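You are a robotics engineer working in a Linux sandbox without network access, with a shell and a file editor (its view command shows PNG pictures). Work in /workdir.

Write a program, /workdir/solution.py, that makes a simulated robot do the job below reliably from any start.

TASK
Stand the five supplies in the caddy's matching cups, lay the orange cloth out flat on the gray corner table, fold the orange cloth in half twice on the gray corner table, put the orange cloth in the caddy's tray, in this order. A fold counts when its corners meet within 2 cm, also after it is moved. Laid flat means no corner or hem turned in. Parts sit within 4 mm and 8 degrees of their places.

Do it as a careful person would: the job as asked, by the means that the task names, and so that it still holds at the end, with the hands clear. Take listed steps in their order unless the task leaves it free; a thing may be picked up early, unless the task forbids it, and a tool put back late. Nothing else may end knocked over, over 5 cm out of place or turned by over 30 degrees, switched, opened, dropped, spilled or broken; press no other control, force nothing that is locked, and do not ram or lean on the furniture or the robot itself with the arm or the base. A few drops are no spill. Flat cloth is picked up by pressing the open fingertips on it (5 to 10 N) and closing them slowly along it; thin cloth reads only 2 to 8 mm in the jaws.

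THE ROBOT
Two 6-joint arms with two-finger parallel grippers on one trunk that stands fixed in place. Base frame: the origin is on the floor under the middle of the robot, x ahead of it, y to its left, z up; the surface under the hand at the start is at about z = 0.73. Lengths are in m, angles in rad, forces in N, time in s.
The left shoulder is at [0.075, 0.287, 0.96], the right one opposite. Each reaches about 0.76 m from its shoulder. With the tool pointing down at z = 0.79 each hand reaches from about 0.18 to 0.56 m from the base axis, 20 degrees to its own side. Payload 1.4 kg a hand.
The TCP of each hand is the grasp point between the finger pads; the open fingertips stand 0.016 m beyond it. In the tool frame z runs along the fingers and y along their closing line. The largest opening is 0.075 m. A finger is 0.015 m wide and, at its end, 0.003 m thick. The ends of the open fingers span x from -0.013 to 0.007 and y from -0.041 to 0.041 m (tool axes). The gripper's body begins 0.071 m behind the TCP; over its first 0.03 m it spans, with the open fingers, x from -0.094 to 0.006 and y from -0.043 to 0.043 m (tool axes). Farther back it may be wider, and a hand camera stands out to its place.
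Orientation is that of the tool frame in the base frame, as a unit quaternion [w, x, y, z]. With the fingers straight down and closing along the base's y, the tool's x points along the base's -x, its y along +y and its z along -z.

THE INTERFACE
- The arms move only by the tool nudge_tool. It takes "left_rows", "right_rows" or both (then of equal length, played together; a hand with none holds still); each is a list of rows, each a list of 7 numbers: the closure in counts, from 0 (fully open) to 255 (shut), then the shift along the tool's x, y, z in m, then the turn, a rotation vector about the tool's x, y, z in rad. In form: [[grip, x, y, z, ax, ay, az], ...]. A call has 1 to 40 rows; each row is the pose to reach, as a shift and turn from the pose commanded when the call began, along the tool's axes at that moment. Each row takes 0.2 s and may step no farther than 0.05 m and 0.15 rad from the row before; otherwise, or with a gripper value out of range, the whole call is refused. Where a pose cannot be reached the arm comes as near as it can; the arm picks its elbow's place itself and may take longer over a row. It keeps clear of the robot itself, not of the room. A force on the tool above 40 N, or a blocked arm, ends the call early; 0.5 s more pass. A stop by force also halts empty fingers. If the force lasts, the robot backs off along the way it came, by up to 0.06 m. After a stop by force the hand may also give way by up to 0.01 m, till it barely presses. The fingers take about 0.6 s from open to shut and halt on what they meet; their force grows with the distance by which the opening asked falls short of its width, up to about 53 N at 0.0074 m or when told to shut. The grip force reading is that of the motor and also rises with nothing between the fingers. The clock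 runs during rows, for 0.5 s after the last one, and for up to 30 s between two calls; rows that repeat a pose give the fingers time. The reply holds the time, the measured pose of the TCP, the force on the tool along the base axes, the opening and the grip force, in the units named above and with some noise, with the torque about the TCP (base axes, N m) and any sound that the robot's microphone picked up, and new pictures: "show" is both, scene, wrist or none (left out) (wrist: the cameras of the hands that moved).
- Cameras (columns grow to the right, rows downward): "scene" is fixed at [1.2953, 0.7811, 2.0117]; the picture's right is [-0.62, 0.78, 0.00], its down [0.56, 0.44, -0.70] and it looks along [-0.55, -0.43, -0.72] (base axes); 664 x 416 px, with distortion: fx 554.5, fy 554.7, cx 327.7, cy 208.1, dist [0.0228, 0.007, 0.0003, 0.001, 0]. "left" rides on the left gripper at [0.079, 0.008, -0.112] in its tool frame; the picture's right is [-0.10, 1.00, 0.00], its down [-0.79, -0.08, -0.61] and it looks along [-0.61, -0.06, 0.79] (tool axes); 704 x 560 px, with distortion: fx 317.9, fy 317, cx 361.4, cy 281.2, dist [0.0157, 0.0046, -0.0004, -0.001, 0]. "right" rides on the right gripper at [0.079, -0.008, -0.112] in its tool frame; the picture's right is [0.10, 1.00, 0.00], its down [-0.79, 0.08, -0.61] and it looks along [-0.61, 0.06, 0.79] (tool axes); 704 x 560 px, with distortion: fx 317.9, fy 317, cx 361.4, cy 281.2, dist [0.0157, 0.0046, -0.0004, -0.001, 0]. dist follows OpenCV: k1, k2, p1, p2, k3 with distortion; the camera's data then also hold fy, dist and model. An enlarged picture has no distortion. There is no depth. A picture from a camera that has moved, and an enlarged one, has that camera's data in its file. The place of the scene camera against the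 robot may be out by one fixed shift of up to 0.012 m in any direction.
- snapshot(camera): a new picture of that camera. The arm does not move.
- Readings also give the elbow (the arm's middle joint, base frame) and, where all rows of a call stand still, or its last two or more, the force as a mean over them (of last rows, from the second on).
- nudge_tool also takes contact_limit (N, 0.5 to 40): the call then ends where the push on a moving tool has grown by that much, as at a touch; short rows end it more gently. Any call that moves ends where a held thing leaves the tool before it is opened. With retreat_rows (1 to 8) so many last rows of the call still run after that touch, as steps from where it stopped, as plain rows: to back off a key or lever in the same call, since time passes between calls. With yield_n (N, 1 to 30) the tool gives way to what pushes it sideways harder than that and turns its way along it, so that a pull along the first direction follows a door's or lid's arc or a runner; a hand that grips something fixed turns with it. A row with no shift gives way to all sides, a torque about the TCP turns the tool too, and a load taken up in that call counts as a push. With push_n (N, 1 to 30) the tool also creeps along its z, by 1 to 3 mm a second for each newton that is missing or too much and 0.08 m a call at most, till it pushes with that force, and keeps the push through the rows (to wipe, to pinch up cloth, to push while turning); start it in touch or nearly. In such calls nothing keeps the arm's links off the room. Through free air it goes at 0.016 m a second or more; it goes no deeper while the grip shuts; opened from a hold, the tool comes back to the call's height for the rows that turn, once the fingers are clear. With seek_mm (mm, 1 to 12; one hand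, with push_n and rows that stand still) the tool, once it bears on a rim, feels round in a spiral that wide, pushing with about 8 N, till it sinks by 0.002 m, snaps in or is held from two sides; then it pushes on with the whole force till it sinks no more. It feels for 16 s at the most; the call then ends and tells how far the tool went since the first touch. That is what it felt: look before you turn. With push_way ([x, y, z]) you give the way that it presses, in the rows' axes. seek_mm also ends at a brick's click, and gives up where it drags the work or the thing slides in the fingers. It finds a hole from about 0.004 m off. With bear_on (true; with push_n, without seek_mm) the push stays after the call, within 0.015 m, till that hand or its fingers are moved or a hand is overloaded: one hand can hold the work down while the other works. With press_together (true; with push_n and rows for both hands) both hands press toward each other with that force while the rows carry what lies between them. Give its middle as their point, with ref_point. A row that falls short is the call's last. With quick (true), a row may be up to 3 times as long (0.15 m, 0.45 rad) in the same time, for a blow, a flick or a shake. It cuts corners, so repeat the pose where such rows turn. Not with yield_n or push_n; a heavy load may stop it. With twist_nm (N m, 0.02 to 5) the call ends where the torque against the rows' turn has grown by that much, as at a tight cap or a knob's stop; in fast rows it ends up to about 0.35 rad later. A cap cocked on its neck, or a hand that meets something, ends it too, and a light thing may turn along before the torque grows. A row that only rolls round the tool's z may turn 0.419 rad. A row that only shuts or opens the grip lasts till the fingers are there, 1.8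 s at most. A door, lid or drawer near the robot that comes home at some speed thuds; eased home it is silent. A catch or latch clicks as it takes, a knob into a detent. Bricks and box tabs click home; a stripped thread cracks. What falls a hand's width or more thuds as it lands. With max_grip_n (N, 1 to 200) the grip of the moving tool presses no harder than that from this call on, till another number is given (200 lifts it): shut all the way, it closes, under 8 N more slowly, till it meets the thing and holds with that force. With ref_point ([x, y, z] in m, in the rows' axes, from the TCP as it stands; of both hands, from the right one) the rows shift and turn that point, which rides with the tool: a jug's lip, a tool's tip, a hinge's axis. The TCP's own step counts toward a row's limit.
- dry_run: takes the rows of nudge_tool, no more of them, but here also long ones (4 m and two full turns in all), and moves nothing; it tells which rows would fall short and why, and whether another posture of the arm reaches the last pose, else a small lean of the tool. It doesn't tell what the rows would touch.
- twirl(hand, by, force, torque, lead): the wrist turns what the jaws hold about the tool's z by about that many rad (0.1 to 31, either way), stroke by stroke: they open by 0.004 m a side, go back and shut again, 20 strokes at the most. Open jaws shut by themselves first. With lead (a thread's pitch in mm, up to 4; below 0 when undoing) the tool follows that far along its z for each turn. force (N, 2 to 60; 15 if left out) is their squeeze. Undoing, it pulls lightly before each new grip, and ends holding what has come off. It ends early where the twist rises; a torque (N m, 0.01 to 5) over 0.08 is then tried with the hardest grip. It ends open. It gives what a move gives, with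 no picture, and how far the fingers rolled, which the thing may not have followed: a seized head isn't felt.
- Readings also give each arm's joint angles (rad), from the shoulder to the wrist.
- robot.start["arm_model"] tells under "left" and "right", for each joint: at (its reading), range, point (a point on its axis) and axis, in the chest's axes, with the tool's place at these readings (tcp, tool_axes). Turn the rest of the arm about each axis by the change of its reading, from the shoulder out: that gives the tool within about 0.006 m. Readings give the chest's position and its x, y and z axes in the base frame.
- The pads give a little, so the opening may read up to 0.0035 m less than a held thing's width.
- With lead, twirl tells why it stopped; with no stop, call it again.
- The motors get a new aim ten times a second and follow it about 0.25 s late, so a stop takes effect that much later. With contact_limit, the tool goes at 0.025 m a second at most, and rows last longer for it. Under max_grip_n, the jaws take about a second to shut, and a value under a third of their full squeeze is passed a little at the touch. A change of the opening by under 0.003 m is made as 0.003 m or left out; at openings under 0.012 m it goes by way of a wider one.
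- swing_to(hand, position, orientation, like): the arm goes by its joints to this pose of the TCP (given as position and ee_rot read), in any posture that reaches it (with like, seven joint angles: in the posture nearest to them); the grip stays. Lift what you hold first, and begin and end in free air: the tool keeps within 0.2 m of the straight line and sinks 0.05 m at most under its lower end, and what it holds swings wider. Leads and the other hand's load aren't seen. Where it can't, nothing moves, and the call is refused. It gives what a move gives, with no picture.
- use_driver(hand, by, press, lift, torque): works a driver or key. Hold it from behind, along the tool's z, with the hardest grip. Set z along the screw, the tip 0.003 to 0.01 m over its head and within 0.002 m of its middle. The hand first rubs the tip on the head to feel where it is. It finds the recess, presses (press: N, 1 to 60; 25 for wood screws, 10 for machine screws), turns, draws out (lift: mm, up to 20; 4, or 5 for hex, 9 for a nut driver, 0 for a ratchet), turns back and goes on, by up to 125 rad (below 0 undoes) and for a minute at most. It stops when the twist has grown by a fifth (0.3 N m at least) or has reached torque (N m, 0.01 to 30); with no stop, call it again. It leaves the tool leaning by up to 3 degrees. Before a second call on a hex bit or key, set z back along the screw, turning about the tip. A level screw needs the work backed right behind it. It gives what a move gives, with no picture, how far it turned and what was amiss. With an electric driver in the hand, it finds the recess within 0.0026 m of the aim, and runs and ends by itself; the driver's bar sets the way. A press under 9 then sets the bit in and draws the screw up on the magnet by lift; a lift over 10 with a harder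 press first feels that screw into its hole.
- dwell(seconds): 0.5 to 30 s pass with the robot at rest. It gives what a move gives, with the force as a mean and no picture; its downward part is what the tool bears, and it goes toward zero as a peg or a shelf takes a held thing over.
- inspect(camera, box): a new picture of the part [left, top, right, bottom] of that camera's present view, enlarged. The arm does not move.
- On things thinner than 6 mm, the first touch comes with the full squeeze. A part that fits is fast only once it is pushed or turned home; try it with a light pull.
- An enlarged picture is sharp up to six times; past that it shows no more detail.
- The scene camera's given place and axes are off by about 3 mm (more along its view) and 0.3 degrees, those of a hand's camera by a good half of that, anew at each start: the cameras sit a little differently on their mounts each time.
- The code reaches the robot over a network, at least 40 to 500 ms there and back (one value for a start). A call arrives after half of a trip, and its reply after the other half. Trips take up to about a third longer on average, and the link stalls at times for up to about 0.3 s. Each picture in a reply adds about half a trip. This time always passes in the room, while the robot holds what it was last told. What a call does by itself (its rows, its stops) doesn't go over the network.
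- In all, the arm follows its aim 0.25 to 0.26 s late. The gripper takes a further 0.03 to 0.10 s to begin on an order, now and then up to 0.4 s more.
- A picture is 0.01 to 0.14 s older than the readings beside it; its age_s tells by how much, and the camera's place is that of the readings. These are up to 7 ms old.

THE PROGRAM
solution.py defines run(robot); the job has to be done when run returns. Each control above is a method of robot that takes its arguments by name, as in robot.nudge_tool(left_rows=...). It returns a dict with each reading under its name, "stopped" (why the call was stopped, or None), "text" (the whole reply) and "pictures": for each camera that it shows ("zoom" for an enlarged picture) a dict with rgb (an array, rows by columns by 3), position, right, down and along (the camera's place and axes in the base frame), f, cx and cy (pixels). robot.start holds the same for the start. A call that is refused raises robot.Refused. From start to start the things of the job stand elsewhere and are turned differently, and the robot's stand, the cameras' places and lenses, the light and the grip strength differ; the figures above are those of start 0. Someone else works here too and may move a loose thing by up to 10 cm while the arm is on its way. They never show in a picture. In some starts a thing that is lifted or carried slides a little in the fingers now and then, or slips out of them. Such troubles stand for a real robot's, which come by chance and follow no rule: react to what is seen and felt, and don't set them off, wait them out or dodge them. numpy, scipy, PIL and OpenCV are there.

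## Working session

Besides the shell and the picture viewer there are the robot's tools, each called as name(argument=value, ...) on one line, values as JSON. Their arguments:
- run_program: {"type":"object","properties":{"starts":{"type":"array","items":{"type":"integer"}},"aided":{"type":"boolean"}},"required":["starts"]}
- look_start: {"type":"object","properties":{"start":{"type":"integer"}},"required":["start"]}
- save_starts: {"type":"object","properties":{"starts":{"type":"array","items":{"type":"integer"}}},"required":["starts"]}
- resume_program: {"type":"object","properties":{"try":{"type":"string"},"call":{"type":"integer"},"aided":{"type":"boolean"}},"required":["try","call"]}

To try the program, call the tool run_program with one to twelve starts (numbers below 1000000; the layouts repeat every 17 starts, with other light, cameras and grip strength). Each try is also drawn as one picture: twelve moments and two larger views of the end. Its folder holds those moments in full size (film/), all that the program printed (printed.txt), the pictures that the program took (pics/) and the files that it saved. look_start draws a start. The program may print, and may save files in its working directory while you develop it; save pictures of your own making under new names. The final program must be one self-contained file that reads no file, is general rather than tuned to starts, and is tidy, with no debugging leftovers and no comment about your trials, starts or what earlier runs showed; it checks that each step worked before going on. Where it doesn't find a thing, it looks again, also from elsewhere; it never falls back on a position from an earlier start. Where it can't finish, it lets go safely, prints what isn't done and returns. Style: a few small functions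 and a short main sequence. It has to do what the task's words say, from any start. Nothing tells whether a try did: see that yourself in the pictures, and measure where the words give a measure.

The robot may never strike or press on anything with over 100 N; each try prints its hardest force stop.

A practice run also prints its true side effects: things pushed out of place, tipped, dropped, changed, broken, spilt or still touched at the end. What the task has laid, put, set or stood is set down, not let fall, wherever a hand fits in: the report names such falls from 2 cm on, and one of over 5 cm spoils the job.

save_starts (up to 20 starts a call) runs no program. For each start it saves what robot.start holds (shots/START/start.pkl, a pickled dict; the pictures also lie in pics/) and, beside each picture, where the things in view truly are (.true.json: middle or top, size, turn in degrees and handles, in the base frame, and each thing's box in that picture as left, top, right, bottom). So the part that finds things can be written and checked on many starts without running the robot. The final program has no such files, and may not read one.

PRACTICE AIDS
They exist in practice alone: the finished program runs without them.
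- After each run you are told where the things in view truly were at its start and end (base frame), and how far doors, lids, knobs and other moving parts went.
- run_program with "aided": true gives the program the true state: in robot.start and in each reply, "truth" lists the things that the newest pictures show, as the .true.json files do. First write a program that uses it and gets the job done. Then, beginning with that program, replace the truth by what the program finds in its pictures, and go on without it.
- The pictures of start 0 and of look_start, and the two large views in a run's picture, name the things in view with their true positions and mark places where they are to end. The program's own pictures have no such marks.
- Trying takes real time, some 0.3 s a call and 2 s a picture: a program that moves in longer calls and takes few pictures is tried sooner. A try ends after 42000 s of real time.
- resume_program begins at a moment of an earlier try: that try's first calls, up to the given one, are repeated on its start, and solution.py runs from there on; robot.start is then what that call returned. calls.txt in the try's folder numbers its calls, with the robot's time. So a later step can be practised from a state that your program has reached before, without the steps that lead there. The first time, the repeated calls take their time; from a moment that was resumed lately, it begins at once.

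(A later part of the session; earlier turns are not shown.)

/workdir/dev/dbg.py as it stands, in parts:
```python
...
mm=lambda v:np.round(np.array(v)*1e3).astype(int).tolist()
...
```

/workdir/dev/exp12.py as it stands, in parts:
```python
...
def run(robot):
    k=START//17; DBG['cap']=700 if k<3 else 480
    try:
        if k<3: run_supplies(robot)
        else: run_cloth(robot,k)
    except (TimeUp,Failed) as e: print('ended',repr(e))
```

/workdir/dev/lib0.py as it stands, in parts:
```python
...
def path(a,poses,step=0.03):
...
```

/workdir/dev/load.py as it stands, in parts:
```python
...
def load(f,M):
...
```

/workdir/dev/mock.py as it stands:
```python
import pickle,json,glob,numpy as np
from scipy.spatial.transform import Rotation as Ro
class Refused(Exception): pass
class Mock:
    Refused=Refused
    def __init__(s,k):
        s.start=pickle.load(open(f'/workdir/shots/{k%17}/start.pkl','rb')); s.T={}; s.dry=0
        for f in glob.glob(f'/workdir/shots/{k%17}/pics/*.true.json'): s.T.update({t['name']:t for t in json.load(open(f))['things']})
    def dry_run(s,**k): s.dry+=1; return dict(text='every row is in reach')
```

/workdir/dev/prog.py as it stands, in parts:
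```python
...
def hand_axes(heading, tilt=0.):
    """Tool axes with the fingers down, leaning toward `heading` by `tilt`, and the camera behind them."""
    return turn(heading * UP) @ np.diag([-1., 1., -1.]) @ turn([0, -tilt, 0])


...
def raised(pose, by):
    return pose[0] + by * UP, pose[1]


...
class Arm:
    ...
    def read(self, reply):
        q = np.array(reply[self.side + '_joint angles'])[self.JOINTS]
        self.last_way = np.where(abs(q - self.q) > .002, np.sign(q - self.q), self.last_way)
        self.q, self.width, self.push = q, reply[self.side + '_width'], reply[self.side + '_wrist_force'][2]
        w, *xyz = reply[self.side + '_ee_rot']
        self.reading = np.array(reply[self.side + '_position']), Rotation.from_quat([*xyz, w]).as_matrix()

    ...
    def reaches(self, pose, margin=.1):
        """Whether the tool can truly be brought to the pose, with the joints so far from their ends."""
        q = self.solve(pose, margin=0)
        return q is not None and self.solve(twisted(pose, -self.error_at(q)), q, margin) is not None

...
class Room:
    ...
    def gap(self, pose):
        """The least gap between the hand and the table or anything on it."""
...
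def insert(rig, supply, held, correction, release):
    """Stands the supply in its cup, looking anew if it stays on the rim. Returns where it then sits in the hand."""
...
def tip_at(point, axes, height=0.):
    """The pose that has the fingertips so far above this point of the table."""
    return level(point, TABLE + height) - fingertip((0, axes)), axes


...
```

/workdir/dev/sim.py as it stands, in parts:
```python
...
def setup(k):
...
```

```bash
cd /workdir; cat src/d_supplies.py src/e_see.py src/f_cloth.py
```

```text
# ---------------------------------------------------------------- standing the supplies in their cups

def following(pose, old, new):
    """The pose moved along with a supply that goes from the old place to the new one."""
    swing = turn(np.cross(old[3:], new[3:]))
    return new[:3] + swing @ (pose[0] - old[:3]), swing @ pose[1]


def holds(arm, supply):
    return abs(arm.width - 2 * supply.radius + .001) < .005


def take(rig, supply, grip, opening):
    """Checks the supply's place from close by and grips it. Returns where it sits in the hand, or None."""
    arm, old = rig.right, supply.place
    arm.opening, heading = opening, heading_of(-grip[1][:, 0])
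    radial, tilt = heading_of(grip[0] - arm.shoulder), np.clip(np.arcsin(-grip[1][2, 0]), 0, .2)
    visit(rig, arm, (look_at(level(old, max(old[2], TABLE + .03)), h, tilt + more, .24, .3)
                     for h in (heading, radial) for more in (0, .15, .3, .45)))
    place, (match,) = supply.checked([rig.look(arm)], old)
    supply.place = place if match > (.6 if supply.colour == 'white' else .7) else None
    if supply.place is None or place[3:] @ old[3:] < .95:
        return None
    grip = following(grip, old, place)
    rig.move({arm: [arm.leaned((level(grip[0], TABLE + .13), grip[1])), raised(grip, .04)]})
    rig.settle({arm: raised(grip, .04)}, .004, 2)
    rig.move({arm: [grip]}, step=.012)
    rig.settle({arm: grip}, .003, 3)
    held = in_hand(arm.pose, place) * [1, 0, 1, 1, 0, 1]
    rig.set_fingers([arm], 0, max_grip_n=45)
    supply.place = None
    return held if holds(arm, supply) else None


def watch(rig, point):
    """Sets the left hand where its camera sees the point aslant from the left."""
    rig.left.opening, heading = 0, heading_of(rig.caddy[1][:, 1])
    visit(rig, rig.left, (look_at(point, heading + swing, tilt, distance, .33)
                          for distance in (.42, .47, .37) for swing in (-.95, -1.2, -.7, -1.5) for tilt in (.55, .7, .4)))


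def sighted(rig, supply, held):
    """The views of the watching and the carrying hand, with their poses refined by the caddy."""
    views = rig.look(rig.left), rig.look(rig.right)
    rig.cov[:3, :3] += np.diag([.002, .002, .01]) ** 2  # a touch shifts the caddy
    sight_caddy(rig, views, [supply.surface(in_room(rig.right.pose, held))])
    return views


def regard(rig, supply, held):
    """Looks at the supply in the hand with both cameras. Returns where it now sits and the correction of the hand's pose."""
    side, own = sighted(rig, supply, held)
    expected = in_room(own.pose, held)
    nearer = [points for s in rig.supplies if s.done for points in [s.surface(s.in_cup(rig.caddy))]
              if norm(points.mean(0) - side.eye) < norm(expected[:3] - side.eye)]
    views, fits = [own.without([], hand=False), side.without(nearer + rig.right.shapes())], []
    for wide in .6, 2.5:
        spread = np.kron(np.eye(2), own.pose[1]) * [.003 * wide, .0015, .005 * wide, .06 * wide, .015, .06 * wide]
        place, matches = supply.fit(views, in_room(own.pose, held), spread @ spread.T, (6, 4, 4, 3, 2, 2))
        fits.append((matches.sum() - .05 * wide, in_hand(own.pose, place)))
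    return max(fits, key=lambda fit: fit[0])[1], own.correction


class Landing:
    """The last centimetres of the held supply's way to its seat."""

    def __init__(self, rig, supply, held, correction, seat):
        self.rig, self.arm, self.supply, self.held, self.correction, self.seat = rig, rig.right, supply, held, correction, seat
        self.owed = 0.  # how far the hand has been sent down without going

    @property
    def foot(self):
        place = in_room(twisted(self.arm.pose, self.correction), self.held)
        return place[:3] - self.supply.half * place[3:]

    @property
    def off(self):
        """From where the foot belongs to where it is."""
        return self.foot - self.seat[:3] + self.supply.half * self.seat[3:]

    def steer(self, *shifts):
        self.rig.play({self.arm: [self.arm.row(self.arm.steering(self.foot, shift)) for shift in shifts]})

    @property
    def borne(self):
        return self.owed > .02 or self.owed > .003 and self.arm.push > 2.5

    def aim(self, height):
        """Sinks to just over this height above the seat, closing in on the middle meanwhile."""
        for _ in range(6):
            gap = self.off[2] - height
            if norm(self.off[:2]) < .002 and gap < .007:
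                return
            shift = level(-self.off, -np.clip(.6 * (gap - .003), 0, .008) if gap > .001 else .006)
            self.steer(shift / 2, shift)

    def sink(self, stroke):
        before = self.off[2]
        self.steer(-stroke / 2 * UP, -stroke * UP)
        self.owed = max(self.owed + stroke + 2 * (self.off[2] - before), 0)

    def enter(self):
        """Lowers it into its cup, sliding it about under a light push if it rests on the rim. Tells whether it went in."""
        self.aim(RIM - FLOOR)
        for spot in [np.zeros(3)] + [radius * way(angle) for radius in (.0035, .007) for angle in np.arange(7) * np.pi / 3.5]:
            for _ in range(12 if not spot.any() else 3):
                miss, before = (spot - self.off)[:2], self.off[2]
                if before < .01:
                    return True
                if norm(miss) > .0012 and before > .0135:
                    self.steer(miss * (1 + .7 * self.borne))
                    self.owed = max(self.owed + 2 * min(self.off[2] - before + .001, 0), 0)
                elif self.borne:
                    break
                if not self.borne:
                    self.sink(.005)
        return self.off[2] < .01

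    def rest(self):
        """Goes down till it is there or something bears it, and takes the push off."""
        for _ in range(12):
            if self.off[2] > -.007 and not self.borne:
                self.sink(np.clip(self.off[2], .003, .007))
        self.steer(np.clip(self.arm.push / 450, .002, .01) * UP)


def insert(rig, supply, held, correction, release):
    """Stands the supply in its cup, looking anew if it stays on the rim. Returns where it then sits in the hand."""
    arm, depth = rig.right, RIM - FLOOR
    for _ in range(3):
        if (release[1] @ held[3:])[2] < .93 or not holds(arm, supply):
            break
        upright = twisted(following(release, in_room(release, held), supply.in_cup(rig.caddy)), -correction)
        rig.move({arm: [raised(upright, depth + .026), raised(upright, depth + .016)]}, step=.02)
        landing = Landing(rig, supply, held, sighted(rig, supply, held)[1].correction, supply.in_cup(rig.caddy))
        if norm(landing.off[:2]) < .015 and holds(arm, supply):
            supply.done = landing.enter()
            if supply.done:
                landing.rest()
                break
        rig.move({arm: [raised(arm.pose, .02 + landing.owed), arm.leaned(raised(upright, .07 + landing.owed))]}, step=.015)
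        held, correction = regard(rig, supply, held)
    return held


def set_down(rig, supply, held, correction, release, seat):
    """Lowers the supply to a seat on a flat surface."""
    arm, release = rig.right, twisted(following(release, in_room(release, held), seat), -correction)
    rig.move({arm: [raised(release, .03), raised(release, .018)]}, step=.02)
    rig.settle({arm: raised(release, .012)}, .004, 2)
    Landing(rig, supply, held, correction, seat).rest()
    supply.place = seat if holds(arm, supply) else None


def put(rig, supply, held, goal, grip):
    """Carries the supply to its cup or the tray; the tray also takes what will not go in its cup, else it goes back."""
    arm, goals, home = rig.right, ['cup', 'cup', 'stand', 'stand', 'lay'], in_room(grip, held)
    for goal in goals[goals.index(goal):]:
        planner = Planner(rig, supply)
        release = holds(arm, supply) and planner.cheapest(planner.releases(goal, held), 99)[1]
        if not release:
            continue
        rig.move({arm: arm.route(arm.leaned(raised(release, .06)), TRANSIT)})
        seat, correction, caddy = in_room(release, held), np.zeros(6), rig.caddy
        if goal == 'lay':
            sight_caddy(rig, [rig.look(arm)], [supply.surface(in_room(arm.pose, held))])
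        elif holds(arm, supply):
            watch(rig, seat[:3] + .01 * UP)
            held, correction = regard(rig, supply, held)
        as_planned = goal == 'lay' or apart(caddy, rig.caddy) < .015 and (release[1] @ held[3:])[2] > .97
        if as_planned and holds(arm, supply):
            if goal != 'cup':
                return set_down(rig, supply, held, correction, release, np.r_[seat[:3] + rig.caddy[0] - caddy[0], seat[3:]])
            held = insert(rig, supply, held, correction, release)
            if supply.done:
                return
        park(rig, rig.left)
    if holds(arm, supply):
        rig.move({arm: arm.route(arm.leaned(raised(grip, .06)), TRANSIT)})
        set_down(rig, supply, held, np.zeros(6), grip, home)


def let_go(rig, opening):
    """Opens the right hand gently, draws it straight up and takes the left one out of its way."""
    arm = rig.right
    arm.opening = min(arm.width, opening)
    rig.set_fingers([arm], opening, 3)
    rig.move({arm: [arm.leaned(raised(arm.pose, .05))]}, step=.015)
    if rig.left.pose[0][1] < .35:
        park(rig, rig.left)


def check_cups(rig):
    """Looks at the row of cups from two sides and notes which supplies truly stand in them."""
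    arm, (origin, axes) = rig.right, rig.caddy
    arm.opening, point, views = 0, origin + axes @ [0, CUP_ROW, .03], []
    for swings in (.4, .2, 0), (-.4, -.6, -.2):
        if visit(rig, arm, (look_at(point, heading_of(axes[:, 1]) + swing, tilt, .32, .25) for swing in swings for tilt in (.4, .6, .2))):
            views.append(rig.look(arm))
    if views:
        sight_caddy(rig, views)
        for supply in rig.supplies:
            seat = supply.in_cup(rig.caddy)
            place, matches = supply.checked(views, seat)
            supply.done = matches.max() > .4 and norm(place[:3] - seat[:3]) < .008


def stand_supplies(rig):
    """Brings every supply to its cup, the standing and easy ones first."""
    last_seen = None
    for _ in range(22):
        if all(s.done for s in rig.supplies):
            check_cups(rig)
        if any(not s.done and s.place is None for s in rig.supplies):
            survey(rig, last_seen)
        plans = []
        for supply in sorted((s for s in rig.supplies if not s.done and s.place is not None), key=lambda s: s.place[5] < .9):
            planner = Planner(rig, supply)
            plans.append((*planner.plan(), supply, planner.opening))
            if plans[-1][0] < 5:
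                break
        cost, grip, goal, supply, opening = min(plans, key=lambda plan: plan[0], default=[None] * 5)
        if not grip:
            break
        last_seen = supply.place[:3]
        held = take(rig, supply, grip, opening)
        if held is not None:
            put(rig, supply, held, goal, rig.right.pose)
        let_go(rig, opening)
    missing = [s.name for s in rig.supplies if not s.done]
    if missing:
        raise Failed('not in their cups: ' + ', '.join(missing))


# ---------------------------------------------------------------- seeing the cloth

CLOTH_CELL = .002


def orange_at(view, points):
    """Whether the view shows cloth at the points; it looks paler the more aslant it is seen."""
    return sample(view.colour('orange'), view.project(points)) > .1 + .45 * unit(view.eye - points)[..., 2]


class Outline:
    """The cloth as the views show it from above. Its corners go round from the near right one to the near left one."""

    def __init__(self, views, z=TABLE + .002):
        grid = plane(z, CLOTH_CELL, (.1, -.45), (.9, .8))
        seen = sum(sample(view.free, view.project(grid)) for view in views)
        orange = sum(orange_at(view, grid) * 1. for view in views) > .49 * np.maximum(seen, 1)
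        _, labels, stats, _ = cv2.connectedComponentsWithStats(cv2.erode(np.uint8(orange), np.ones((5, 5))))
        mask = orange & (cv2.dilate(np.uint8(labels == 1 + np.argmax(np.r_[stats[1:, 4], 0])), np.ones((9, 9))) > 0)
        self.points, self.area = grid[mask], mask.sum() * CLOTH_CELL ** 2
        self.whole = self.area > .003 and (seen[cv2.dilate(np.uint8(mask), np.ones((5, 5))) > 0] > 0).all()
        if self.area > .003:
            middle, _, angle = cv2.minAreaRect(np.float32(self.points[:, :2]))
            self.middle, self.yaw = level(middle, z), np.radians((angle + 45) % 90 - 45)
            self.corners = np.array([self.points[np.argmax(self.points @ way(self.yaw + k * np.pi / 4))] for k in (-3, -1, 1, 3)])
            self.inner = grid[cv2.distanceTransform(np.uint8(mask), cv2.DIST_L2, 5) * CLOTH_CELL > .045]
            self.sides = norm(np.roll(self.corners, -1, 0) - self.corners)


def see_cloth(rig, point):
    """Looks down at the cloth with the left hand, from more places if need be, till all its outline has been seen."""
    arm, views = rig.left, []
    arm.opening = 0
    for swing, shift in (-.9, 0), (.3, 0), (-.6, -.15), (0, .1), (-1.2, 0), (0, -.3):
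        aim = level(point, TABLE) + [0, shift, 0]
        heading = heading_of(aim - arm.shoulder)
        if visit(rig, arm, (look_at(aim, heading + swing * less, tilt, distance, .42)
                            for distance in (.45, .4) for less in (1, .6) for tilt in (.1, .3, -.1, .5, .7))):
            views.append(rig.look(arm))
            cloth = Outline(views)
            if cloth.whole:
                return cloth
            if cloth.area > .003:
                point = cloth.points.mean(0) - [0, shift, 0]
    raise Failed('the cloth was not found')


def corner_in(view, near, outward):
    """The cloth's corner that points `outward` near the given point, as this view shows it; or None."""
    grid = level(near, 0) + plane(TABLE + .003, .001, (-.05, -.05), (.05, .05))
    points = grid[cv2.morphologyEx(np.uint8(orange_at(view, grid)), cv2.MORPH_OPEN, np.ones((3, 3))) > 0]
    if len(points) < 100:
        return None
    corner = points[np.argsort(points @ outward)[-4:]].mean(0)
    clear = sample(view.free, view.project(corner + .002 * outward)[None])[0] and abs(corner - near)[:2].max() < .047
    return corner if clear else None


# ---------------------------------------------------------------- handling the cloth

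SIDE = .302
INSET = .012
FACING = .68


def fingertip(pose):
    return pose[0] + pose[1] @ [np.clip(-.05 * pose[1][2, 0] - .004, -.013, .005), 0, FINGERTIP]


def tip_at(point, axes, height=0.):
    """The pose that has the fingertips so far above this point of the table."""
    return level(point, TABLE + height) - fingertip((0, axes)), axes


def stance(room, arm, point, heading, tilt, height=0., twist=.45):
    """The pose with the fingertips over the point that is clear and in reach, with as little more twist and tilt as may be."""
    options = itertools.product(np.arange(-8, 9) * .15, np.arange(0, .86 + 1.5 * height - tilt, .07))
    for swing, more in sorted(options, key=lambda option: abs(option[0]) + .8 * option[1]):
        pose = tip_at(point, hand_axes(heading + swing, tilt + more), height)
        x, _, z = pose[0] + pose[1] @ CAMERA
        if abs(swing) < twist + .01 and (x > .205 or z > .9) and room.gap(pose) > .008:
            if arm.reaches(raised(pose, .01)):
                return pose
    raise Failed('the cloth is out of reach')


def slide(rig, cloth, middle, yaw):
    """Drags the cloth to this place under the left hand's open fingertips, pulling where friction also turns it aright."""
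    arm, shift, spin = rig.left, level(middle - cloth.middle, 0), yaw - cloth.yaw
    pull, offsets = turn(-spin / 2 * UP) @ unit(shift), cloth.inner - cloth.middle
    aside = np.clip(norm(cloth.points - cloth.middle).mean() ** 2 * spin / norm(shift), -.1, .1)
    offset = offsets[np.argmin(abs(offsets @ np.cross(pull, UP) - aside) + .3 * abs(offsets @ pull - .07))]
    spot, arm.opening = cloth.middle + offset, FULL_OPENING
    pose = stance(Room(rig, arm.opening), arm, spot, heading_of(spot + shift / 2 - arm.shoulder) - spin / 2, 0)
    rig.move({arm: arm.route(raised(pose, .02), TABLE + .12)})
    rig.settle({arm: raised(pose, .006)}, .004, 2)
    rig.move({arm: [pose]}, step=.004)
    pressing = dict(push_n=5, push_way=(-UP @ arm.pose[1]).tolist())
    rig.play({arm: [arm.row(arm.reading)] * 4}, **pressing)
    height, path = fingertip(arm.pose)[2] - TABLE, []
    for share in np.linspace(0, 1.05, 5)[1:]:
        chord = share * np.sinc(share * spin / 2 / np.pi) / np.sinc(spin / 2 / np.pi) * turn((share - 1) * spin / 2 * UP) @ shift
        path.append(tip_at(cloth.middle + chord + turn(share * spin * UP) @ offset, turn(share * spin * UP) @ pose[1], height))
    rig.move({arm: path}, step=.012, **pressing)
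    rig.move({arm: [raised(arm.pose, .03), arm.leaned(raised(arm.pose, .1))]}, step=.02)


class Hold:
    """Hands on a line across the cloth: in line if there is room for that, else leaning toward each other."""

    def __init__(self, rig, arms, spots, heading):
        self.rig, self.arms, self.room = rig, arms, Room(rig, .04)
        self.spots, self.heading, self.span = spots, heading, norm(spots[-1] - spots[0])
        self.styles = ((0, 0),) if len(arms) == 1 else ((0, .3), (0, .1)) if self.span > .2 else ((0, FACING), (np.pi, FACING))

    def poses(self, points, heading, height, twist):
        return [stance(self.room, arm, point, heading + back, tilt, height, twist)
                for arm, point, (back, tilt) in zip(self.arms, points, self.styles)]

    def carrying(self, middle, heading, height):
        half = max(self.span / 2 - .002, 0) * way(heading)
        return self.poses((middle - half, middle + half), heading, height, 1.2)

    def move(self, stops, **options):
        return self.rig.move(dict(zip(self.arms, map(list, zip(*stops)))), **options)

    def approach(self):
        """Brings the open hands near the spots, drawn back along the fingers."""
        self.axes = [axes for _, axes in self.poses(self.spots, self.heading, 0, .45)]
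        for arm in self.arms:
            arm.opening = .04
        near = [spot - .08 * axes[:, 2] for spot, axes in zip(self.spots, self.axes)]
        self.move([self.poses(near, self.heading, height, 1.2) for height in (.19, .07)], step=.04)

    def edges(self, lengths):
        """For each hand, the corners that it sees at these distances before and behind its spot."""
        ahead, found = way(self.heading - np.pi / 2), []
        for arm, spot, out in zip(self.arms, self.spots, (-way(self.heading), way(self.heading))):
            view = self.rig.look(arm)
            found.append([corner_in(view, spot + INSET * out + length * ahead, unit(out + np.sign(length) * ahead)) for length in lengths])
        return found

    def pinch(self, opening, force):
        """Presses the open fingertips on the spots, closes them slowly and lifts a little."""
        rig = self.rig
        above = lambda height: [tip_at(spot, axes, height) for spot, axes in zip(self.spots, self.axes)]
        for arm in self.arms:
            arm.opening = opening
        self.move([above(.025), above(.012)], step=.02)
        rig.settle(dict(zip(self.arms, above(.009))), .0025, 4)
        self.move([above(0)], step=.004)
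        rig.press(self.arms, force)
        rig.set_fingers(self.arms, 0, int(opening / .005), max_grip_n=200)
        rig.set_fingers(self.arms, 0, 2)
        rig.press(self.arms, -force)
        self.move([[tip_at(fingertip(arm.pose), axes, .03) for arm, axes in zip(self.arms, self.axes)]], step=.012)

    def lay(self, end, heading, onward, run_up, floor=0., length=.147):
        """Lifts the cloth till it hangs and trails it down, toward `onward`, so that the hands come to rest round `end`."""
        middle, start, hang = np.mean(self.spots, 0), end - (length + run_up) * onward, length + .033 + 5 * floor
        stops = [self.carrying(middle, self.heading, height) for height in (hang / 2, hang)]
        stops += [self.carrying(middle + share * (start - middle), self.heading + share * (heading - self.heading), hang)
                  for share in (.25, .5, .75, 1, 1)]
        down = [self.carrying(end - share * length * onward, heading, floor + .008 + share * (length - .02)) for share in (1, .57, .14, 0)]
        self.move(stops, step=.025)
        self.move(down, step=.015)
        self.rig.settle(dict(zip(self.arms, self.carrying(end, heading, floor + .005))), .004, 1)

    def release(self, shift):
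        self.rig.set_fingers(self.arms, .025, 4)
        poses = [(arm.pose[0] + shift, arm.pose[1]) for arm in self.arms]
        self.move([[arm.leaned(raised(pose, up)) for arm, pose in zip(self.arms, poses)] for up in (.004, .08)], step=.015)


def caddy_left(rig):
    origin, axes = rig.caddy
    return (origin + box((-PLATE[0], PLATE[0]), (-PLATE[1], PLATE[1]), [0]) @ axes.T)[:, 1].max()
```

```bash
cd /workdir; cat dev/exp12.py dev/dbg.py dev/sup.py dev/sim.py dev/mk.sh dev/x4.py
```

```text
def true_corners(rig):
    t=tr(rig.robot.snapshot(camera='scene'),'orange cloth')
    if not t: return np.zeros((4,3)),None,None
    DBG['C']=C=np.array(t['own_corners']); return C,t['lies_open'],t['top_z']
G=lambda C:gaps(dict(truth=[dict(name='orange cloth',own_corners=C)]))
def show_cloth(rig,cloth,name):
    C,op,top=true_corners(rig)
    log(name,'sides',mm(cloth.sides),'area %.4f'%cloth.area,'gaps',G(C),top,'mid',mm(cloth.middle[:2]),'yaw %.0f'%np.degrees(cloth.yaw)); keep(DBG['v'],name)
def truth_note(rig,name,c,rad=.2):
    t=tr(zoom(rig,c,rad,name),'orange cloth'); log(name,t and (G(np.array(t['own_corners'])),t['top_z']),[float(a.width) for a in rig.arms])
_mv=Hold.move
def _m(self,stops,**k):
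    ok=self.rig.allows(dict(zip(self.arms,map(list,zip(*stops))))); st=_mv(self,stops,**k)
    if st or not ok: log('MOVE',ok,st)
    return st
Hold.move=_m
wrap('plan',lambda r,P:(P.supply.colour,mm(P.supply.place[:3]),len(P.spots),round(float(r[0]),1),r[2]),Planner)
def place_cloth(rig,cloth,goal,yaw,within,name):
    for _ in range(2):
        if norm((cloth.middle-goal)[:2])<within and abs(cloth.yaw-yaw)<.17: break
        slide(rig,cloth,goal,yaw); cloth=see_cloth(rig,goal); show_cloth(rig,cloth,name+str(mm(goal[:2])).replace(' ',''))
    return cloth

def vecs(rig,name,c,rad=.17):
    t=tr(zoom(rig,c,rad,name),'orange cloth')
    if not t: return log(name,None)
    C=np.array(t['own_corners']); g=G(C)
    o=[mm(C[i]-C[j]) for i,j in((1,2),(0,3))] if g[0]>150 else [(int(i),*mm(C[i]-C.mean(0))) for i in np.argsort(-C[:,2])]
    log(name,g,o,t['top_z'])
class Hem(Hold):
    def __init__(s,rig,right,left,side,depth):
        s.across=unit(level(left-right,0)); s.out=side*np.cross(s.across,UP); s.corners=[right,left]; s.inward=[s.across,-s.across]; s.depth=depth
        super().__init__(rig,(rig.right,rig.left),s.places(s.corners,s.out,[(INSET,depth)]*2),heading_of(s.across))
    def places(s,corners,out,grips): return [c+a*i-d*out for c,i,(a,d) in zip(corners,s.inward,grips)]
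    def find(s,corners,out): return [corner_in(s.rig.look(arm),c,unit(out-i)) for arm,c,i in zip(s.arms,corners,s.inward)]
    def take(s,opening,force):
        rig=s.rig; s.approach(); seen=s.find(s.corners,s.out); note=[None if c is None else mm((c-o)[:2]) for c,o in zip(seen,s.corners)]
        s.corners=[o if c is None else c for c,o in zip(seen,s.corners)]; s.spots=s.places(s.corners,s.out,[(INSET,s.depth)]*2)
        above=lambda h:[tip_at(p,ax,h) for p,ax in zip(s.spots,s.axes)]
        for arm in s.arms: arm.opening=opening
        s.move([above(.025),above(.012)],step=.02); rig.settle(dict(zip(s.arms,above(.009))),.0025,4); s.move([above(0)],step=.004); rig.press(s.arms,force)
        s.grips=[((fingertip(a.pose)-c)@i,(c-fingertip(a.pose))@s.out+opening/2) for a,c,i in zip(s.arms,s.corners,s.inward)]; n=0
        while rig.set_fingers(s.arms,0,max(1,int(s.arms[0].opening/.005)),max_grip_n=200)['stopped'] and n<3:
            n+=1
            for a in s.arms: a.opening=max(a.width-.004,0)
            rig.press(s.arms,force)
        s.span=norm((fingertip(s.arms[0].pose)-fingertip(s.arms[1].pose))[:2]); rig.press(s.arms,-force); s.spots=[fingertip(a.pose) for a in s.arms]
        s.move([above(.04)],step=.012); log(' take',note,'grips',mm(s.grips),'stops',n,[float(a.width) for a in s.arms],'span',mm(s.span))
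        return min(a.width for a in s.arms)>.0008
    def via(s,stops,step=.02): s.move([s.carrying(p,s.heading,h) for p,h in stops],step=step)
    def meet(s,expected,out,extra):
        grips=[(a,d+extra) for a,d in s.grips]; seen=s.find(expected,out); T=s.places([o if c is None else c for c,o in zip(seen,expected)],out,grips)
        over=max(norm(T[1]-T[0])-s.span+.001,0); T[0]=T[0]+over/2*s.across; T[1]=T[1]-over/2*s.across
        at=lambda h,b:s.poses([t-b*out for t in T],s.heading,h,1.2)
        s.move([at(.025,.01),at(.014,.003)],step=.012); s.rig.settle(dict(zip(s.arms,at(.009,0))),.002,4)
        log(' meet',[None if c is None else mm((c-o)[:2]) for c,o in zip(seen,expected)],'over',mm(over),'left',[mm(fingertip(a.pose)-t) for a,t in zip(s.arms,T)])
    def leave(s):
        s.rig.set_fingers(s.arms,.03,3); s.move([[a.leaned(raised(a.pose,up)) for a in s.arms] for up in(.03,.1)],step=.015); park(s.rig,*s.arms)
def hem(rig,cloth,side,depth,opening,force):
    C=cloth.corners; h=Hem(rig,*((C[0],C[3]) if side<0 else (C[1],C[2])),side,depth)
    if not h.take(opening,force): raise Failed('missed')
    return h
def fold(rig,cloth,flip,depth,opening,force,xe,name):
    h=hem(rig,cloth,-1,depth,opening,force); ah=-h.out; m=np.mean(h.spots,0); at=lambda x:m+(x-m[0])/ah[0]*ah; L=SIDE-np.mean(h.grips,0)[1]; half=(h.span/2+INSET)*h.across
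    if flip:
        far=xe+.04; lift=m[0]+L-far; h.via([(m,.06),(m,lift+.01),(at(m[0]+.04),lift),(at(far-.075),.05)]); edge=at(far); out=ah
    else:
        x0=xe-.165; h.via([(m,.1),(m,.2),(at(x0-.03),L+.03),(at(x0-.03),L+.03)],.025); h.via([(at(x0),L-.012),(at(xe),L-.17),(at(xe-.03),.07),(at(x0+.075),.05)],.015); edge=at(x0); out=-ah
    zoom(rig,edge,.2,name+'_over'); h.meet([edge-half,edge+half],out,.003); zoom(rig,edge,.15,name+'_met'); h.leave(); vecs(rig,name,edge-.07*out); return edge-.07*out
def run_cloth(robot,var):
    global FACING; FACING=.6
    rig=begin(robot); R,L=rig.right,rig.left; flip=var%2; depth,op=((.024,.04),(.018,.046))[var//2%2]
    for s in rig.supplies: s.done=True
    cloth=see_cloth(rig,[.5,.33]); y0=np.clip(caddy_left(rig)+.12,.09,.19); xe=.42-.2*(y0-.1)
    cloth=place_cloth(rig,cloth,np.array([.40,y0+.14,TABLE]),0,.035,'slid'); park(rig,L)
    cloth=see_cloth(rig,fold(rig,cloth,flip,depth,op,8,xe,'fold1')); show_cloth(rig,cloth,'one'); goal=np.array([.395,y0+.077,TABLE])
    slide(rig,cloth,cloth.middle+[.06,-.06,0],-np.pi/2); cloth=see_cloth(rig,goal); show_cloth(rig,cloth,'turned')
    if cloth.sides[0]<.2: raise Failed('not turned')
    cloth=place_cloth(rig,cloth,goal,0,.025,'slid'); park(rig,L)
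    cloth=see_cloth(rig,fold(rig,cloth,flip,depth,op,12,xe,'fold2')); show_cloth(rig,cloth,'two'); park(rig,L)
    h=hem(rig,cloth,1 if flip else -1,depth+.002,op+.004,15); vecs(rig,'pinch3',cloth.middle); o,a=rig.caddy; out=a[:,1]*(1 if flip else -1); length=.151-np.mean(h.grips,0)[1]
    try: h.lay(o+a@[0,-.035,0]+(length-.08)*out,heading_of(-a[:,0]),out,.02,FLOOR,length)
    except Failed: log('no tray'); o=cloth.middle; h.lay(np.mean(h.spots,0),h.heading,h.out,.02,0,length)
    zoom(rig,o,.17,'laid'); h.leave(); vecs(rig,'tray',o)
def run(robot):
    k=START//17; DBG['cap']=700 if k<3 else 480
    try:
        if k<3: run_supplies(robot)
        else: run_cloth(robot,k)
    except (TimeUp,Failed) as e: print('ended',repr(e))

# ---- dev helpers
import os,pickle,time
np.set_printoptions(suppress=True,precision=3,linewidth=200)
START=int(os.getcwd().split('start')[-1]) if 'start' in os.getcwd() else 0
DBG=dict(n=0)
def tr(r,name): return next((t for t in r.get('truth',[]) if t['name']==name),None)
def zoom(rig,c,rad,name):
    robot=rig.robot
    if 's' not in DBG: DBG['s']=robot.start['pictures']['scene'] if 'scene' in robot.start.get('pictures',{}) else robot.snapshot(camera='scene')['pictures']['scene']
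    p=DBG['s']; d=np.array(c)-p['position']; z=d@p['along']; u=np.array([p['f']*(d@p['right'])/z+p['cx'],p['f']*(d@p['down'])/z+p['cy']]); w=rad*p['f']/z
    H,W=p['rgb'].shape[:2]; u=np.clip(u,[w*1.3,w*.82],[W-1-w*1.3,H-1-w*.82])
    r=robot.inspect(camera='scene',box=[int(b) for b in(u[0]-w*1.3,u[1]-w*.82,u[0]+w*1.3,u[1]+w*.82)])
    DBG['n']+=1; cv2.imwrite('z%02d_%s.jpg'%(DBG['n'],name),r['pictures']['zoom']['rgb'][...,::-1]); return r
def keep(view,name):
    DBG['n']+=1; cv2.imwrite('z%02d_%s.jpg'%(DBG['n'],name),view.rgb[...,::-1])
def gaps(r):
    t=tr(r,'orange cloth')
    if not t: return None
    C=np.array(t['own_corners']); return [int(1e3*norm(C[i]-C[j])) for i,j in((0,1),(2,3),(1,2),(0,3),(0,2),(1,3))]
_call=Rig.call
def _logged(self,control,**k):
    r=_call(self,control,**k); DBG['c']=DBG.get('c',0)+1; DBG['r']=r
    opts={a:(len(b) if a.endswith('rows') else np.round(b,2).tolist() if isinstance(b,list) else b) for a,b in k.items()}
    extra={a:b for a,b in r.items() if not a.startswith(('left','right','chest','stopped in')) and a not in('t','text','truth','pictures','stopped')}
    with open('trace.txt','a') as f:
        print(DBG['c'],r['t'],opts,*[f"| {a.side[0]} {a.pose[0]} q{a.q.round(2)} w{a.width} F{r[a.side+'_wrist_force']}" for a in self.arms if a.side+'_rows' in k],[l for l in r['text'].split('\n') if not l.startswith(('left_','right_','chest','t:','truth')) and 'png' not in l and 'joints allow' not in l and l] or '',file=f)
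    #with open('texts.txt','a') as f: print(DBG['c'],[l for l in r['text'].split('\n') if not l.startswith(('left_','right_','chest','t:','truth'))],'\n',file=f)
    if r['t']>DBG.get('cap',400): raise TimeUp()
    return r
class TimeUp(Exception): pass
Rig.call=_logged
def dump(view,tag,**k):
    d={a:b for a,b in view.__dict__.items() if a not in('maps','free','whole','rgb','arm')}
    with open('views.pkl','ab') as f: pickle.dump(dict(tag=tag,t=DBG['r']['t'],view=d|dict(arm=view.arm.__dict__),jpg=cv2.imencode('.jpg',view.rgb,[cv2.IMWRITE_JPEG_QUALITY,95])[1],whole=cv2.imencode('.png',view.whole)[1],truth=DBG['r'].get('truth'),**k),f)
NAMES=dict(white='alcohol bottle',purple='glue stick',yellow='grease jar',red='needle tube',blue='oil bottle')
mm=lambda v:np.round(np.array(v)*1e3).astype(int).tolist()
m1=lambda v:np.round(np.array(v)*1e3,1).tolist()
def log(*a):
    with open('log.txt','a') as f: print('%.0f'%DBG['r']['t'],*[str(x).replace(', ',',') for x in a],file=f)
def wrap(name,show,owner=None):
    f=getattr(owner,name) if owner else globals()[name]
    def g(*a,**k):
        r=f(*a,**k); log(name,show(r,*a,**k)); return r
    setattr(owner,name,g) if owner else globals().__setitem__(name,g)
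_look=Rig.look
def _l(self,arm):
    v=_look(self,arm); DBG['v']=v; DBG.setdefault('T',{}).update({t['name']:t for t in DBG['r'].get('truth') or []})
    dump(v,'look',state=self.state.copy(),cov=self.cov.copy(),done=[s.done for s in self.supplies],arms=[dict(a.__dict__) for a in self.arms]); return v
Rig.look=_l
_allows=Rig.allows
def _a(self,paths):
    rows={arm.side+'_rows':[arm.row(r) for r in arm.readings_for(poses)] for arm,poses in paths.items()}
    try: t=self.robot.dry_run(**rows)['text']
    except self.robot.Refused as e: t='fall short refused '+str(e)
    if 'fall short' in t:
        with open('dry.txt','a') as f: print(DBG['r']['t'],[(a.side,len(p),p[-1][0]) for a,p in paths.items()],t[:130].replace('\n',' '),file=f)
    return 'fall short' not in t
Rig.allows=_a

def _reg(r,rig,s,held0,**k):
    held,c=r; place=in_room(twisted(rig.right.pose,c),held); t=DBG['T'].get(s.name); k=DBG['T'].get('green caddy'); o=''
    if t and k:
        C=(level(k['centre'],TABLE),turn(np.radians(k['yaw'])*UP)); o=f"err{mm(place[:3]-s.in_cup(rig.caddy)[:3]-(t['centre']-s.in_cup(C)[:3]))} tilt {np.degrees(np.arccos(place[5])):.0f}/{t['tilt']}"
    return f"{s.colour} held{mm(held[:3])} {np.degrees(np.arctan2(-held[3],-held[5])):.0f} corr{mm(c[:3])} off{mm(place[:3]-s.half*place[3:]-s.in_cup(rig.caddy)[:3]+s.half*UP)} m{DBG['m']} {o}"
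_fit=Supply.fit
def _f(self,*a): r=_fit(self,*a); DBG['m']=r[1].round(1).tolist(); return r
Supply.fit=_f
_steer=Landing.steer
def _s(self,*shifts): _steer(self,*shifts); DBG.setdefault('st',[]).append(('W' if len(shifts[0])==2 else '')+','.join(map(str,mm(self.off)))+'/%.0f'%self.arm.push)
Landing.steer=_s
wrap('aim',lambda r,l,h:(len(DBG.get('st',[])),DBG.pop('st',[0])[-1:]),Landing); wrap('enter',lambda r,l:(bool(r),' '.join(DBG.pop('st',[]))),Landing); wrap('rest',lambda r,l:' '.join(DBG.pop('st',[])),Landing)
wrap('regard',_reg); wrap('take',lambda r,rig,s,g,o:(s.colour,r is not None and mm(r[:3]),rig.right.width)); wrap('put',lambda r,rig,s,h,g,*a:(s.colour,g,bool(s.done)))
wrap('survey',lambda r,rig,*a:[(s.colour,s.place is not None and int(s.place[5]>.9)) for s in rig.supplies if not s.done]); wrap('check_cups',lambda r,rig:[bool(s.done) for s in rig.supplies])
def begin(robot):
    rig=Rig(robot); rig.set_fingers(rig.arms,0); park(rig,*rig.arms)
    for arm in rig.arms: calibrate(rig,arm); park(rig,arm)
    return rig
def run_supplies(robot):
    rig=begin(robot)
    try: stand_supplies(rig)
    except Failed as e: print(e)
    park(rig,rig.right)
"""Kinematic stand-in for the robot: ideal moves, flat drawing of the cloth."""
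import sys,os,pickle,numpy as np,cv2; sys.path.insert(0,'/workdir/dev')
from mock import Mock
from scipy.spatial.transform import Rotation as Ro
class Sim(Mock):
    def __init__(s,k,M):
        super().__init__(k); s.M=M; s.r={a:b for a,b in s.start.items() if a!='pictures'}; s.arms={d:M.Arm(d,s.start,np.zeros(12)) for d in('left','right')}
        s.mount={d:(s.start['pictures'][d],a.reading) for d,a in s.arms.items()}; s.poly=np.array(s.T['orange cloth']['own_corners']); s.poly[:,2]=.732; s.short=[]
    def nudge_tool(s,show=None,**k):
        M=s.M; pics={}
        for d,a in s.arms.items():
            if d+'_rows' not in k: continue
            p,R=a.reading; rows=np.array(k[d+'_rows']); st=np.diff(np.r_[np.zeros((1,6)),rows[:,1:]],axis=0); assert len(rows)<=40 and M.norm(st[:,:3]).max()<.0501
            for row in rows:
                pose=p+R@row[1:4],R@M.turn(row[4:]); q=a.solve(pose,a.q,0)
                if q is None: s.short.append((d,pose[0].round(3).tolist(),round(s.r['t']))); q=a.solve(pose,None,0)
                if q is not None: a.q=q
            a.reading=pose; x,y,z,w=Ro.from_matrix(pose[1]).as_quat(); J=np.zeros(7); J[a.JOINTS]=a.q
            s.r.update({d+'_position':pose[0],d+'_ee_rot':[w,x,y,z],d+'_joint angles':J,d+'_width':max(.002,.075*(1-row[0]/255))}); a.read(s.r)
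            if show:
                c,(p0,R0)=s.mount[d]; W=lambda pose:pose[1]@R0.T; pic=dict(c,position=pose[0]+W(pose)@(c['position']-p0),**{n:W(pose)@c[n] for n in('right','down','along')}); pic.pop('dist',0)
                t=a.pose; H,Wd=c['rgb'].shape[:2]; u,v=np.meshgrid(np.arange(Wd),np.arange(H)); ray=(pic['along']+((u-c['cx'])/c['f'])[...,None]*pic['right']+((v-c['cy'])/c['f'])[...,None]*pic['down'])@(W(t)@W(pose).T).T
                e=t[0]+W(t)@(c['position']-p0); G=e+ray*((.732-e[2])/np.minimum(ray[...,2:],-.01)); sg=np.array([np.cross(b-a_,G-a_)[...,2] for a_,b in zip(s.poly,np.roll(s.poly,-1,0))])
                im=np.full((H,Wd,3),150,np.uint8); im[(sg>0).all(0)|(sg<0).all(0)]=(240,130,30); pic['rgb']=im; pics[d]=pic
        s.r['t']+=.5+.2*len(rows); return dict(s.r,stopped=None,text='',pictures=pics,truth=[])
    def snapshot(s,camera): return dict(truth=[dict(name='orange cloth',own_corners=s.poly,lies_open=1,top_z=.73)],pictures=s.start['pictures'])
    def inspect(s,**k): return dict(pictures=dict(zoom=dict(rgb=np.zeros((4,4,3),np.uint8))))
def setup(k):
    os.makedirs(f'/tmp/sim_start{k}',exist_ok=True); os.chdir(f'/tmp/sim_start{k}'); os.system('rm -f *'); import importlib.util as I
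    sp=I.spec_from_file_location('sol','/workdir/solution.py'); M=I.module_from_spec(sp); sp.loader.exec_module(M); S=Sim(k,M); M.dump=lambda *a,**k:0
    def begin(robot):
        rig=M.Rig(robot); g=S.T['green caddy']; rig.state[:3]=*g['centre'][:2],np.radians(g['yaw']); rig.set_fingers(rig.arms,0); M.park(rig,*rig.arms); return rig
    M.begin=begin; slide=M.slide; meet=M.Hem.meet; find=M.Hem.find
    def t(rig,cloth,goal,yaw): slide(rig,cloth,goal,yaw); S.poly=M.level(goal,.732)+(S.poly-S.poly.mean(0))@M.turn((yaw-cloth.yaw)*M.UP).T
    def m(h,expected,out,*a):
        r,l=expected; S.poly=np.array([r,l,l-.151*out,r-.151*out]); S.poly[:,2]=.732; return meet(h,expected,out,*a)
    M.slide=t; M.Hem.meet=m
    return M,S
if __name__=='__main__':
    for k in map(int,sys.argv[1:]):
        M,S=setup(k); M.run(S); L=open('log.txt').read().split('\n')[:-1]; print(k,k%17,L[-1].split()[1],'t',round(S.r['t']),'short',S.short[:1],len(S.short),[l[4:] for l in L if 'None' in l or 'no tray' in l],flush=True)
#!/bin/bash
cd /workdir; cat src/[a-z]_*.py > dev/prog.py
import sys,pickle,numpy as np
for d in sys.argv[1:]:
    f=open(f'runs/{d}/views.pkl','rb'); last=None; o=[]
    while True:
        try: e=pickle.load(f)
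        except EOFError: break
        t=next((t for t in e['truth'] or [] if t['name']=='orange cloth'),None)
        if not t: continue
        C=np.array(t['own_corners']); g=np.linalg.norm(C[1]-C[2])
        if g>.2: continue
        if np.linalg.norm(C[0]-C[1])>.2:
            u=C[0]-C[1]; u[2]=0; u/=np.linalg.norm(u); v=np.cross([0,0,1],u); s='1: top-bot(along,out) R%s L%s'%tuple(str(((C[i]-C[j])@np.c_[u,v]*1e3).round().astype(int).tolist()) for i,j in((1,2),(0,3)))
        else: s='2: '+' '.join(str(i)+str(((C[i]-C.mean(0))*1e3).round().astype(int).tolist()) for i in np.argsort(-C[:,2]))
        if s[0]!=last and (s[0]=='1' or t['top_z']<.775): o.append(s.replace(', ',',')); last=s[0]
    print(d[9:],*o)
```

```bash
cd /workdir; dev/mk.sh; cat dev/prog.py dev/dbg.py dev/sup.py dev/exp12.py > solution.py; cat > dev/x5.py <<'E'
import sys; sys.path.insert(0,'/workdir/dev')
from sim import *
for k in map(int,sys.argv[1:]):
    M,S=setup(k); st=M.stance
    def s(room,arm,point,heading,tilt,height=0.,twist=.45):
        try: return st(room,arm,point,heading,tilt,height,twist)
        except M.Failed:
            why=[]
            for sw in (-.6,0,.6):
                pose=M.tip_at(point,M.hand_axes(heading+sw,tilt),height); c=pose[0]+pose[1]@M.CAMERA
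                why.append((M.mm(c[[0,2]]),M.mm(room.gap(pose)),arm.reaches(M.raised(pose,.01))))
            print('  fail',arm.side,M.mm(point[:2]),'h %.3f head %.0f'%(height,np.degrees(heading)),why); raise
    M.stance=s; M.run(S); print(k,k%17,open('log.txt').read().split('\n')[-2].split()[1],S.short[:2])
E
python dev/x5.py 51 52 55 57 68 69 2>&1 | tail -40
```

```text
  fail right [325, -262] h 0.012 head 83 [([237, 806], -1, True), ([308, 806], 3, True), ([386, 806], 0, False)]
51 0 tray [('left', [0.543, 0.196, 0.749], 74), ('left', [0.542, 0.185, 0.749], 74)]
  fail right [415, -338] h 0.019 head 104 [([369, 813], 3, True), ([447, 813], 9, False), ([515, 813], 3, False)]
52 1 tray [('left', [0.547, 0.198, 0.748], 73), ('left', [0.546, 0.187, 0.748], 73)]
  fail left [247, 373] h 0.070 head 270 [([323, 864], 84, False), ([247, 864], 84, False), ([172, 864], 84, True)]
ended Failed('the cloth is out of reach')
55 4 slid[395,265] []
  fail left [247, 375] h 0.070 head 270 [([323, 864], 84, False), ([247, 864], 84, False), ([172, 864], 84, True)]
ended Failed('the cloth is out of reach')
57 6 slid[395,267] []
  fail right [288, -260] h 0.009 head 83 [([200, 803], -1, True), ([272, 803], 4, True), ([350, 803], -2, False)]
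68 0 tray []
  fail right [390, -346] h 0.012 head 104 [([343, 806], -1, True), ([422, 806], 5, False), ([489, 806], -1, False)]
69 1 tray []
```

```bash
cd /workdir; python - <<'E'
import json,glob,numpy as np
for k in range(17):
    T={}
    for f in glob.glob(f'shots/{k}/pics/*.true.json'):
        d=json.load(open(f)); d=d if isinstance(d,list) else d.get('things',d)
        for t in d: T[t['name']]=t
    if k==0: print(list(T)); print(T['orange cloth']); print(T['green caddy'])
    g=T['green caddy']; c=T['orange cloth']; a=np.radians(g['yaw']); tray=np.array(g['centre'][:2])+-.035*np.array([-np.sin(a),np.cos(a)])
    print(k,'caddy',np.round(g['centre'][:2],3),g['yaw'],'tray',tray.round(3),'cloth',np.round(np.mean(c['own_corners'],0)[:2],3),c.get('yaw'))
E
```

```text
['green caddy', 'alcohol bottle', 'glue stick', 'grease jar', 'needle tube', 'oil bottle', 'orange cloth', 'gray corner table', "caddy's tray", 'supplies board', 'teal t-shirt']
{'name': 'orange cloth', 'centre': [0.554, 0.382, 0.731], 'corners': [[0.387, 0.249, 0.731], [0.689, 0.22, 0.731], [0.709, 0.519, 0.714], [0.41, 0.551, 0.731]], 'top_z': 0.732, 'own_corners': [[0.41, 0.551, 0.731], [0.387, 0.249, 0.731], [0.689, 0.22, 0.731], [0.709, 0.519, 0.714]], 'lies_open': 1.0, 'box': [455, 202, 723, 350]}
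{'name': 'green caddy', 'centre': [0.383, -0.144, 0.742], 'size': [0.214, 0.27, 0.024], 'yaw': -97.0, 'tilt': 0, 'foot_top_z': [0.73, 0.754], 'box': [46, 106, 295, 303]}
0 caddy [ 0.383 -0.144] -97.0 tray [ 0.348 -0.14 ] cloth [0.549 0.385] None
1 caddy [ 0.437 -0.204] -76.0 tray [ 0.403 -0.212] cloth [0.558 0.344] None
2 caddy [ 0.367 -0.24 ] -72.0 tray [ 0.334 -0.251] cloth [0.474 0.284] None
3 caddy [ 0.33  -0.234] -78.0 tray [ 0.296 -0.241] cloth [0.432 0.268] None
4 caddy [ 0.433 -0.077] -71.0 tray [ 0.4   -0.088] cloth [0.569 0.338] None
5 caddy [ 0.367 -0.172] -87.0 tray [ 0.332 -0.174] cloth [0.462 0.308] None
6 caddy [ 0.414 -0.076] -111.0 tray [ 0.381 -0.063] cloth [0.572 0.322] None
7 caddy [ 0.366 -0.118] -70.0 tray [ 0.333 -0.13 ] cloth [0.46  0.318] None
8 caddy [ 0.349 -0.195] -96.0 tray [ 0.314 -0.191] cloth [0.515 0.302] None
9 caddy [ 0.37  -0.129] -68.0 tray [ 0.338 -0.142] cloth [0.54  0.334] None
10 caddy [ 0.381 -0.235] -94.0 tray [ 0.346 -0.233] cloth [0.465 0.354] None
11 caddy [ 0.324 -0.187] -94.0 tray [ 0.289 -0.185] cloth [0.432 0.299] None
12 caddy [ 0.464 -0.186] -77.0 tray [ 0.43  -0.194] cloth [0.53  0.313] None
13 caddy [ 0.367 -0.285] -89.0 tray [ 0.332 -0.286] cloth [0.534 0.25 ] None
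14 caddy [ 0.348 -0.216] -102.0 tray [ 0.314 -0.209] cloth [0.528 0.279] None
15 caddy [ 0.416 -0.181] -91.0 tray [ 0.381 -0.18 ] cloth [0.51  0.394] None
16 caddy [ 0.476 -0.137] -84.0 tray [ 0.441 -0.141] cloth [0.534 0.403] None
```

```bash
cd /workdir; cat /tmp/sim_start68/log.txt | cut -c1-200
```

```text
30 slid[400,239] sides [300,298,300,302] area 0.0919 gaps [302,299,303,300,432,420] 0.73 mid [401,240] yaw 1
46  take [[0,0],[0,-2]] grips [[-9,33],[13,34]] stops 0 [0.002,0.002] span 296
59  meet [[1,1],[1,-2]] over 17 left [[0,0,6],[0,0,6]]
66 fold1 None
74 one sides [148,318,148,318] area 0.0488 gaps [319,319,150,150,353,353] 0.73 mid [331,239] yaw 2
95 turned sides [318,154,318,150] area 0.0490 gaps [319,319,150,150,353,353] 0.73 mid [392,179] yaw 0
112  take [[1,-1],[1,1]] grips [[-33,26],[-2,30]] stops 0 [0.002,0.002] span 187
126  meet [[0,1],[1,-1]] over 59 left [[0,0,6],[0,0,6]]
133 fold2 None
141 two sides [148,210,150,208] area 0.0321 gaps [211,211,150,150,259,259] 0.73 mid [331,176] yaw 0
158  take [[1,-2],[1,2]] grips [[-41,22],[-3,30]] stops 0 [0.002,0.002] span 257
158 pinch3 None
167 no tray
184 tray None
```

```bash
cd /workdir; sed -i 's/M.slide=t; M.Hem.meet=m/M.slide=t; M.Hem.meet=m; M.Rig.press=lambda *a:None/' dev/sim.py; python dev/x5.py 51 52 53 54 55 56 57 58 68 69 70 71 72 81 2>&1 | tail -40
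```

```text
51 0 tray [('left', [0.543, 0.196, 0.749], 71), ('left', [0.543, 0.185, 0.749], 71)]
52 1 tray [('left', [0.548, 0.198, 0.748], 70), ('left', [0.547, 0.187, 0.748], 70)]
53 2 tray [('left', [0.546, 0.198, 0.748], 72), ('left', [0.545, 0.187, 0.748], 72)]
  fail right [231, -319] h 0.098 head 102 [([180, 892], 58, True), ([258, 892], 60, False), ([327, 892], 59, False)]
54 3 tray [('left', [0.547, 0.2, 0.748], 73), ('left', [0.547, 0.189, 0.748], 73)]
  fail left [257, 373] h 0.070 head 270 [([333, 864], 84, False), ([257, 864], 84, False), ([182, 864], 84, True)]
ended Failed('the cloth is out of reach')
55 4 slid[395,265] []
56 5 tray [('left', [0.547, 0.2, 0.748], 69), ('left', [0.546, 0.189, 0.748], 69)]
  fail left [257, 375] h 0.070 head 270 [([333, 864], 84, False), ([257, 864], 84, False), ([182, 864], 84, True)]
ended Failed('the cloth is out of reach')
57 6 slid[395,267] []
58 7 tray []
68 0 tray []
69 1 tray []
70 2 tray []
71 3 tray []
  fail left [237, 377] h 0.070 head 269 [([314, 864], 84, False), ([239, 864], 84, False), ([163, 864], 84, True)]
ended Failed('the cloth is out of reach')
72 4 turned []
81 13 tray []
```

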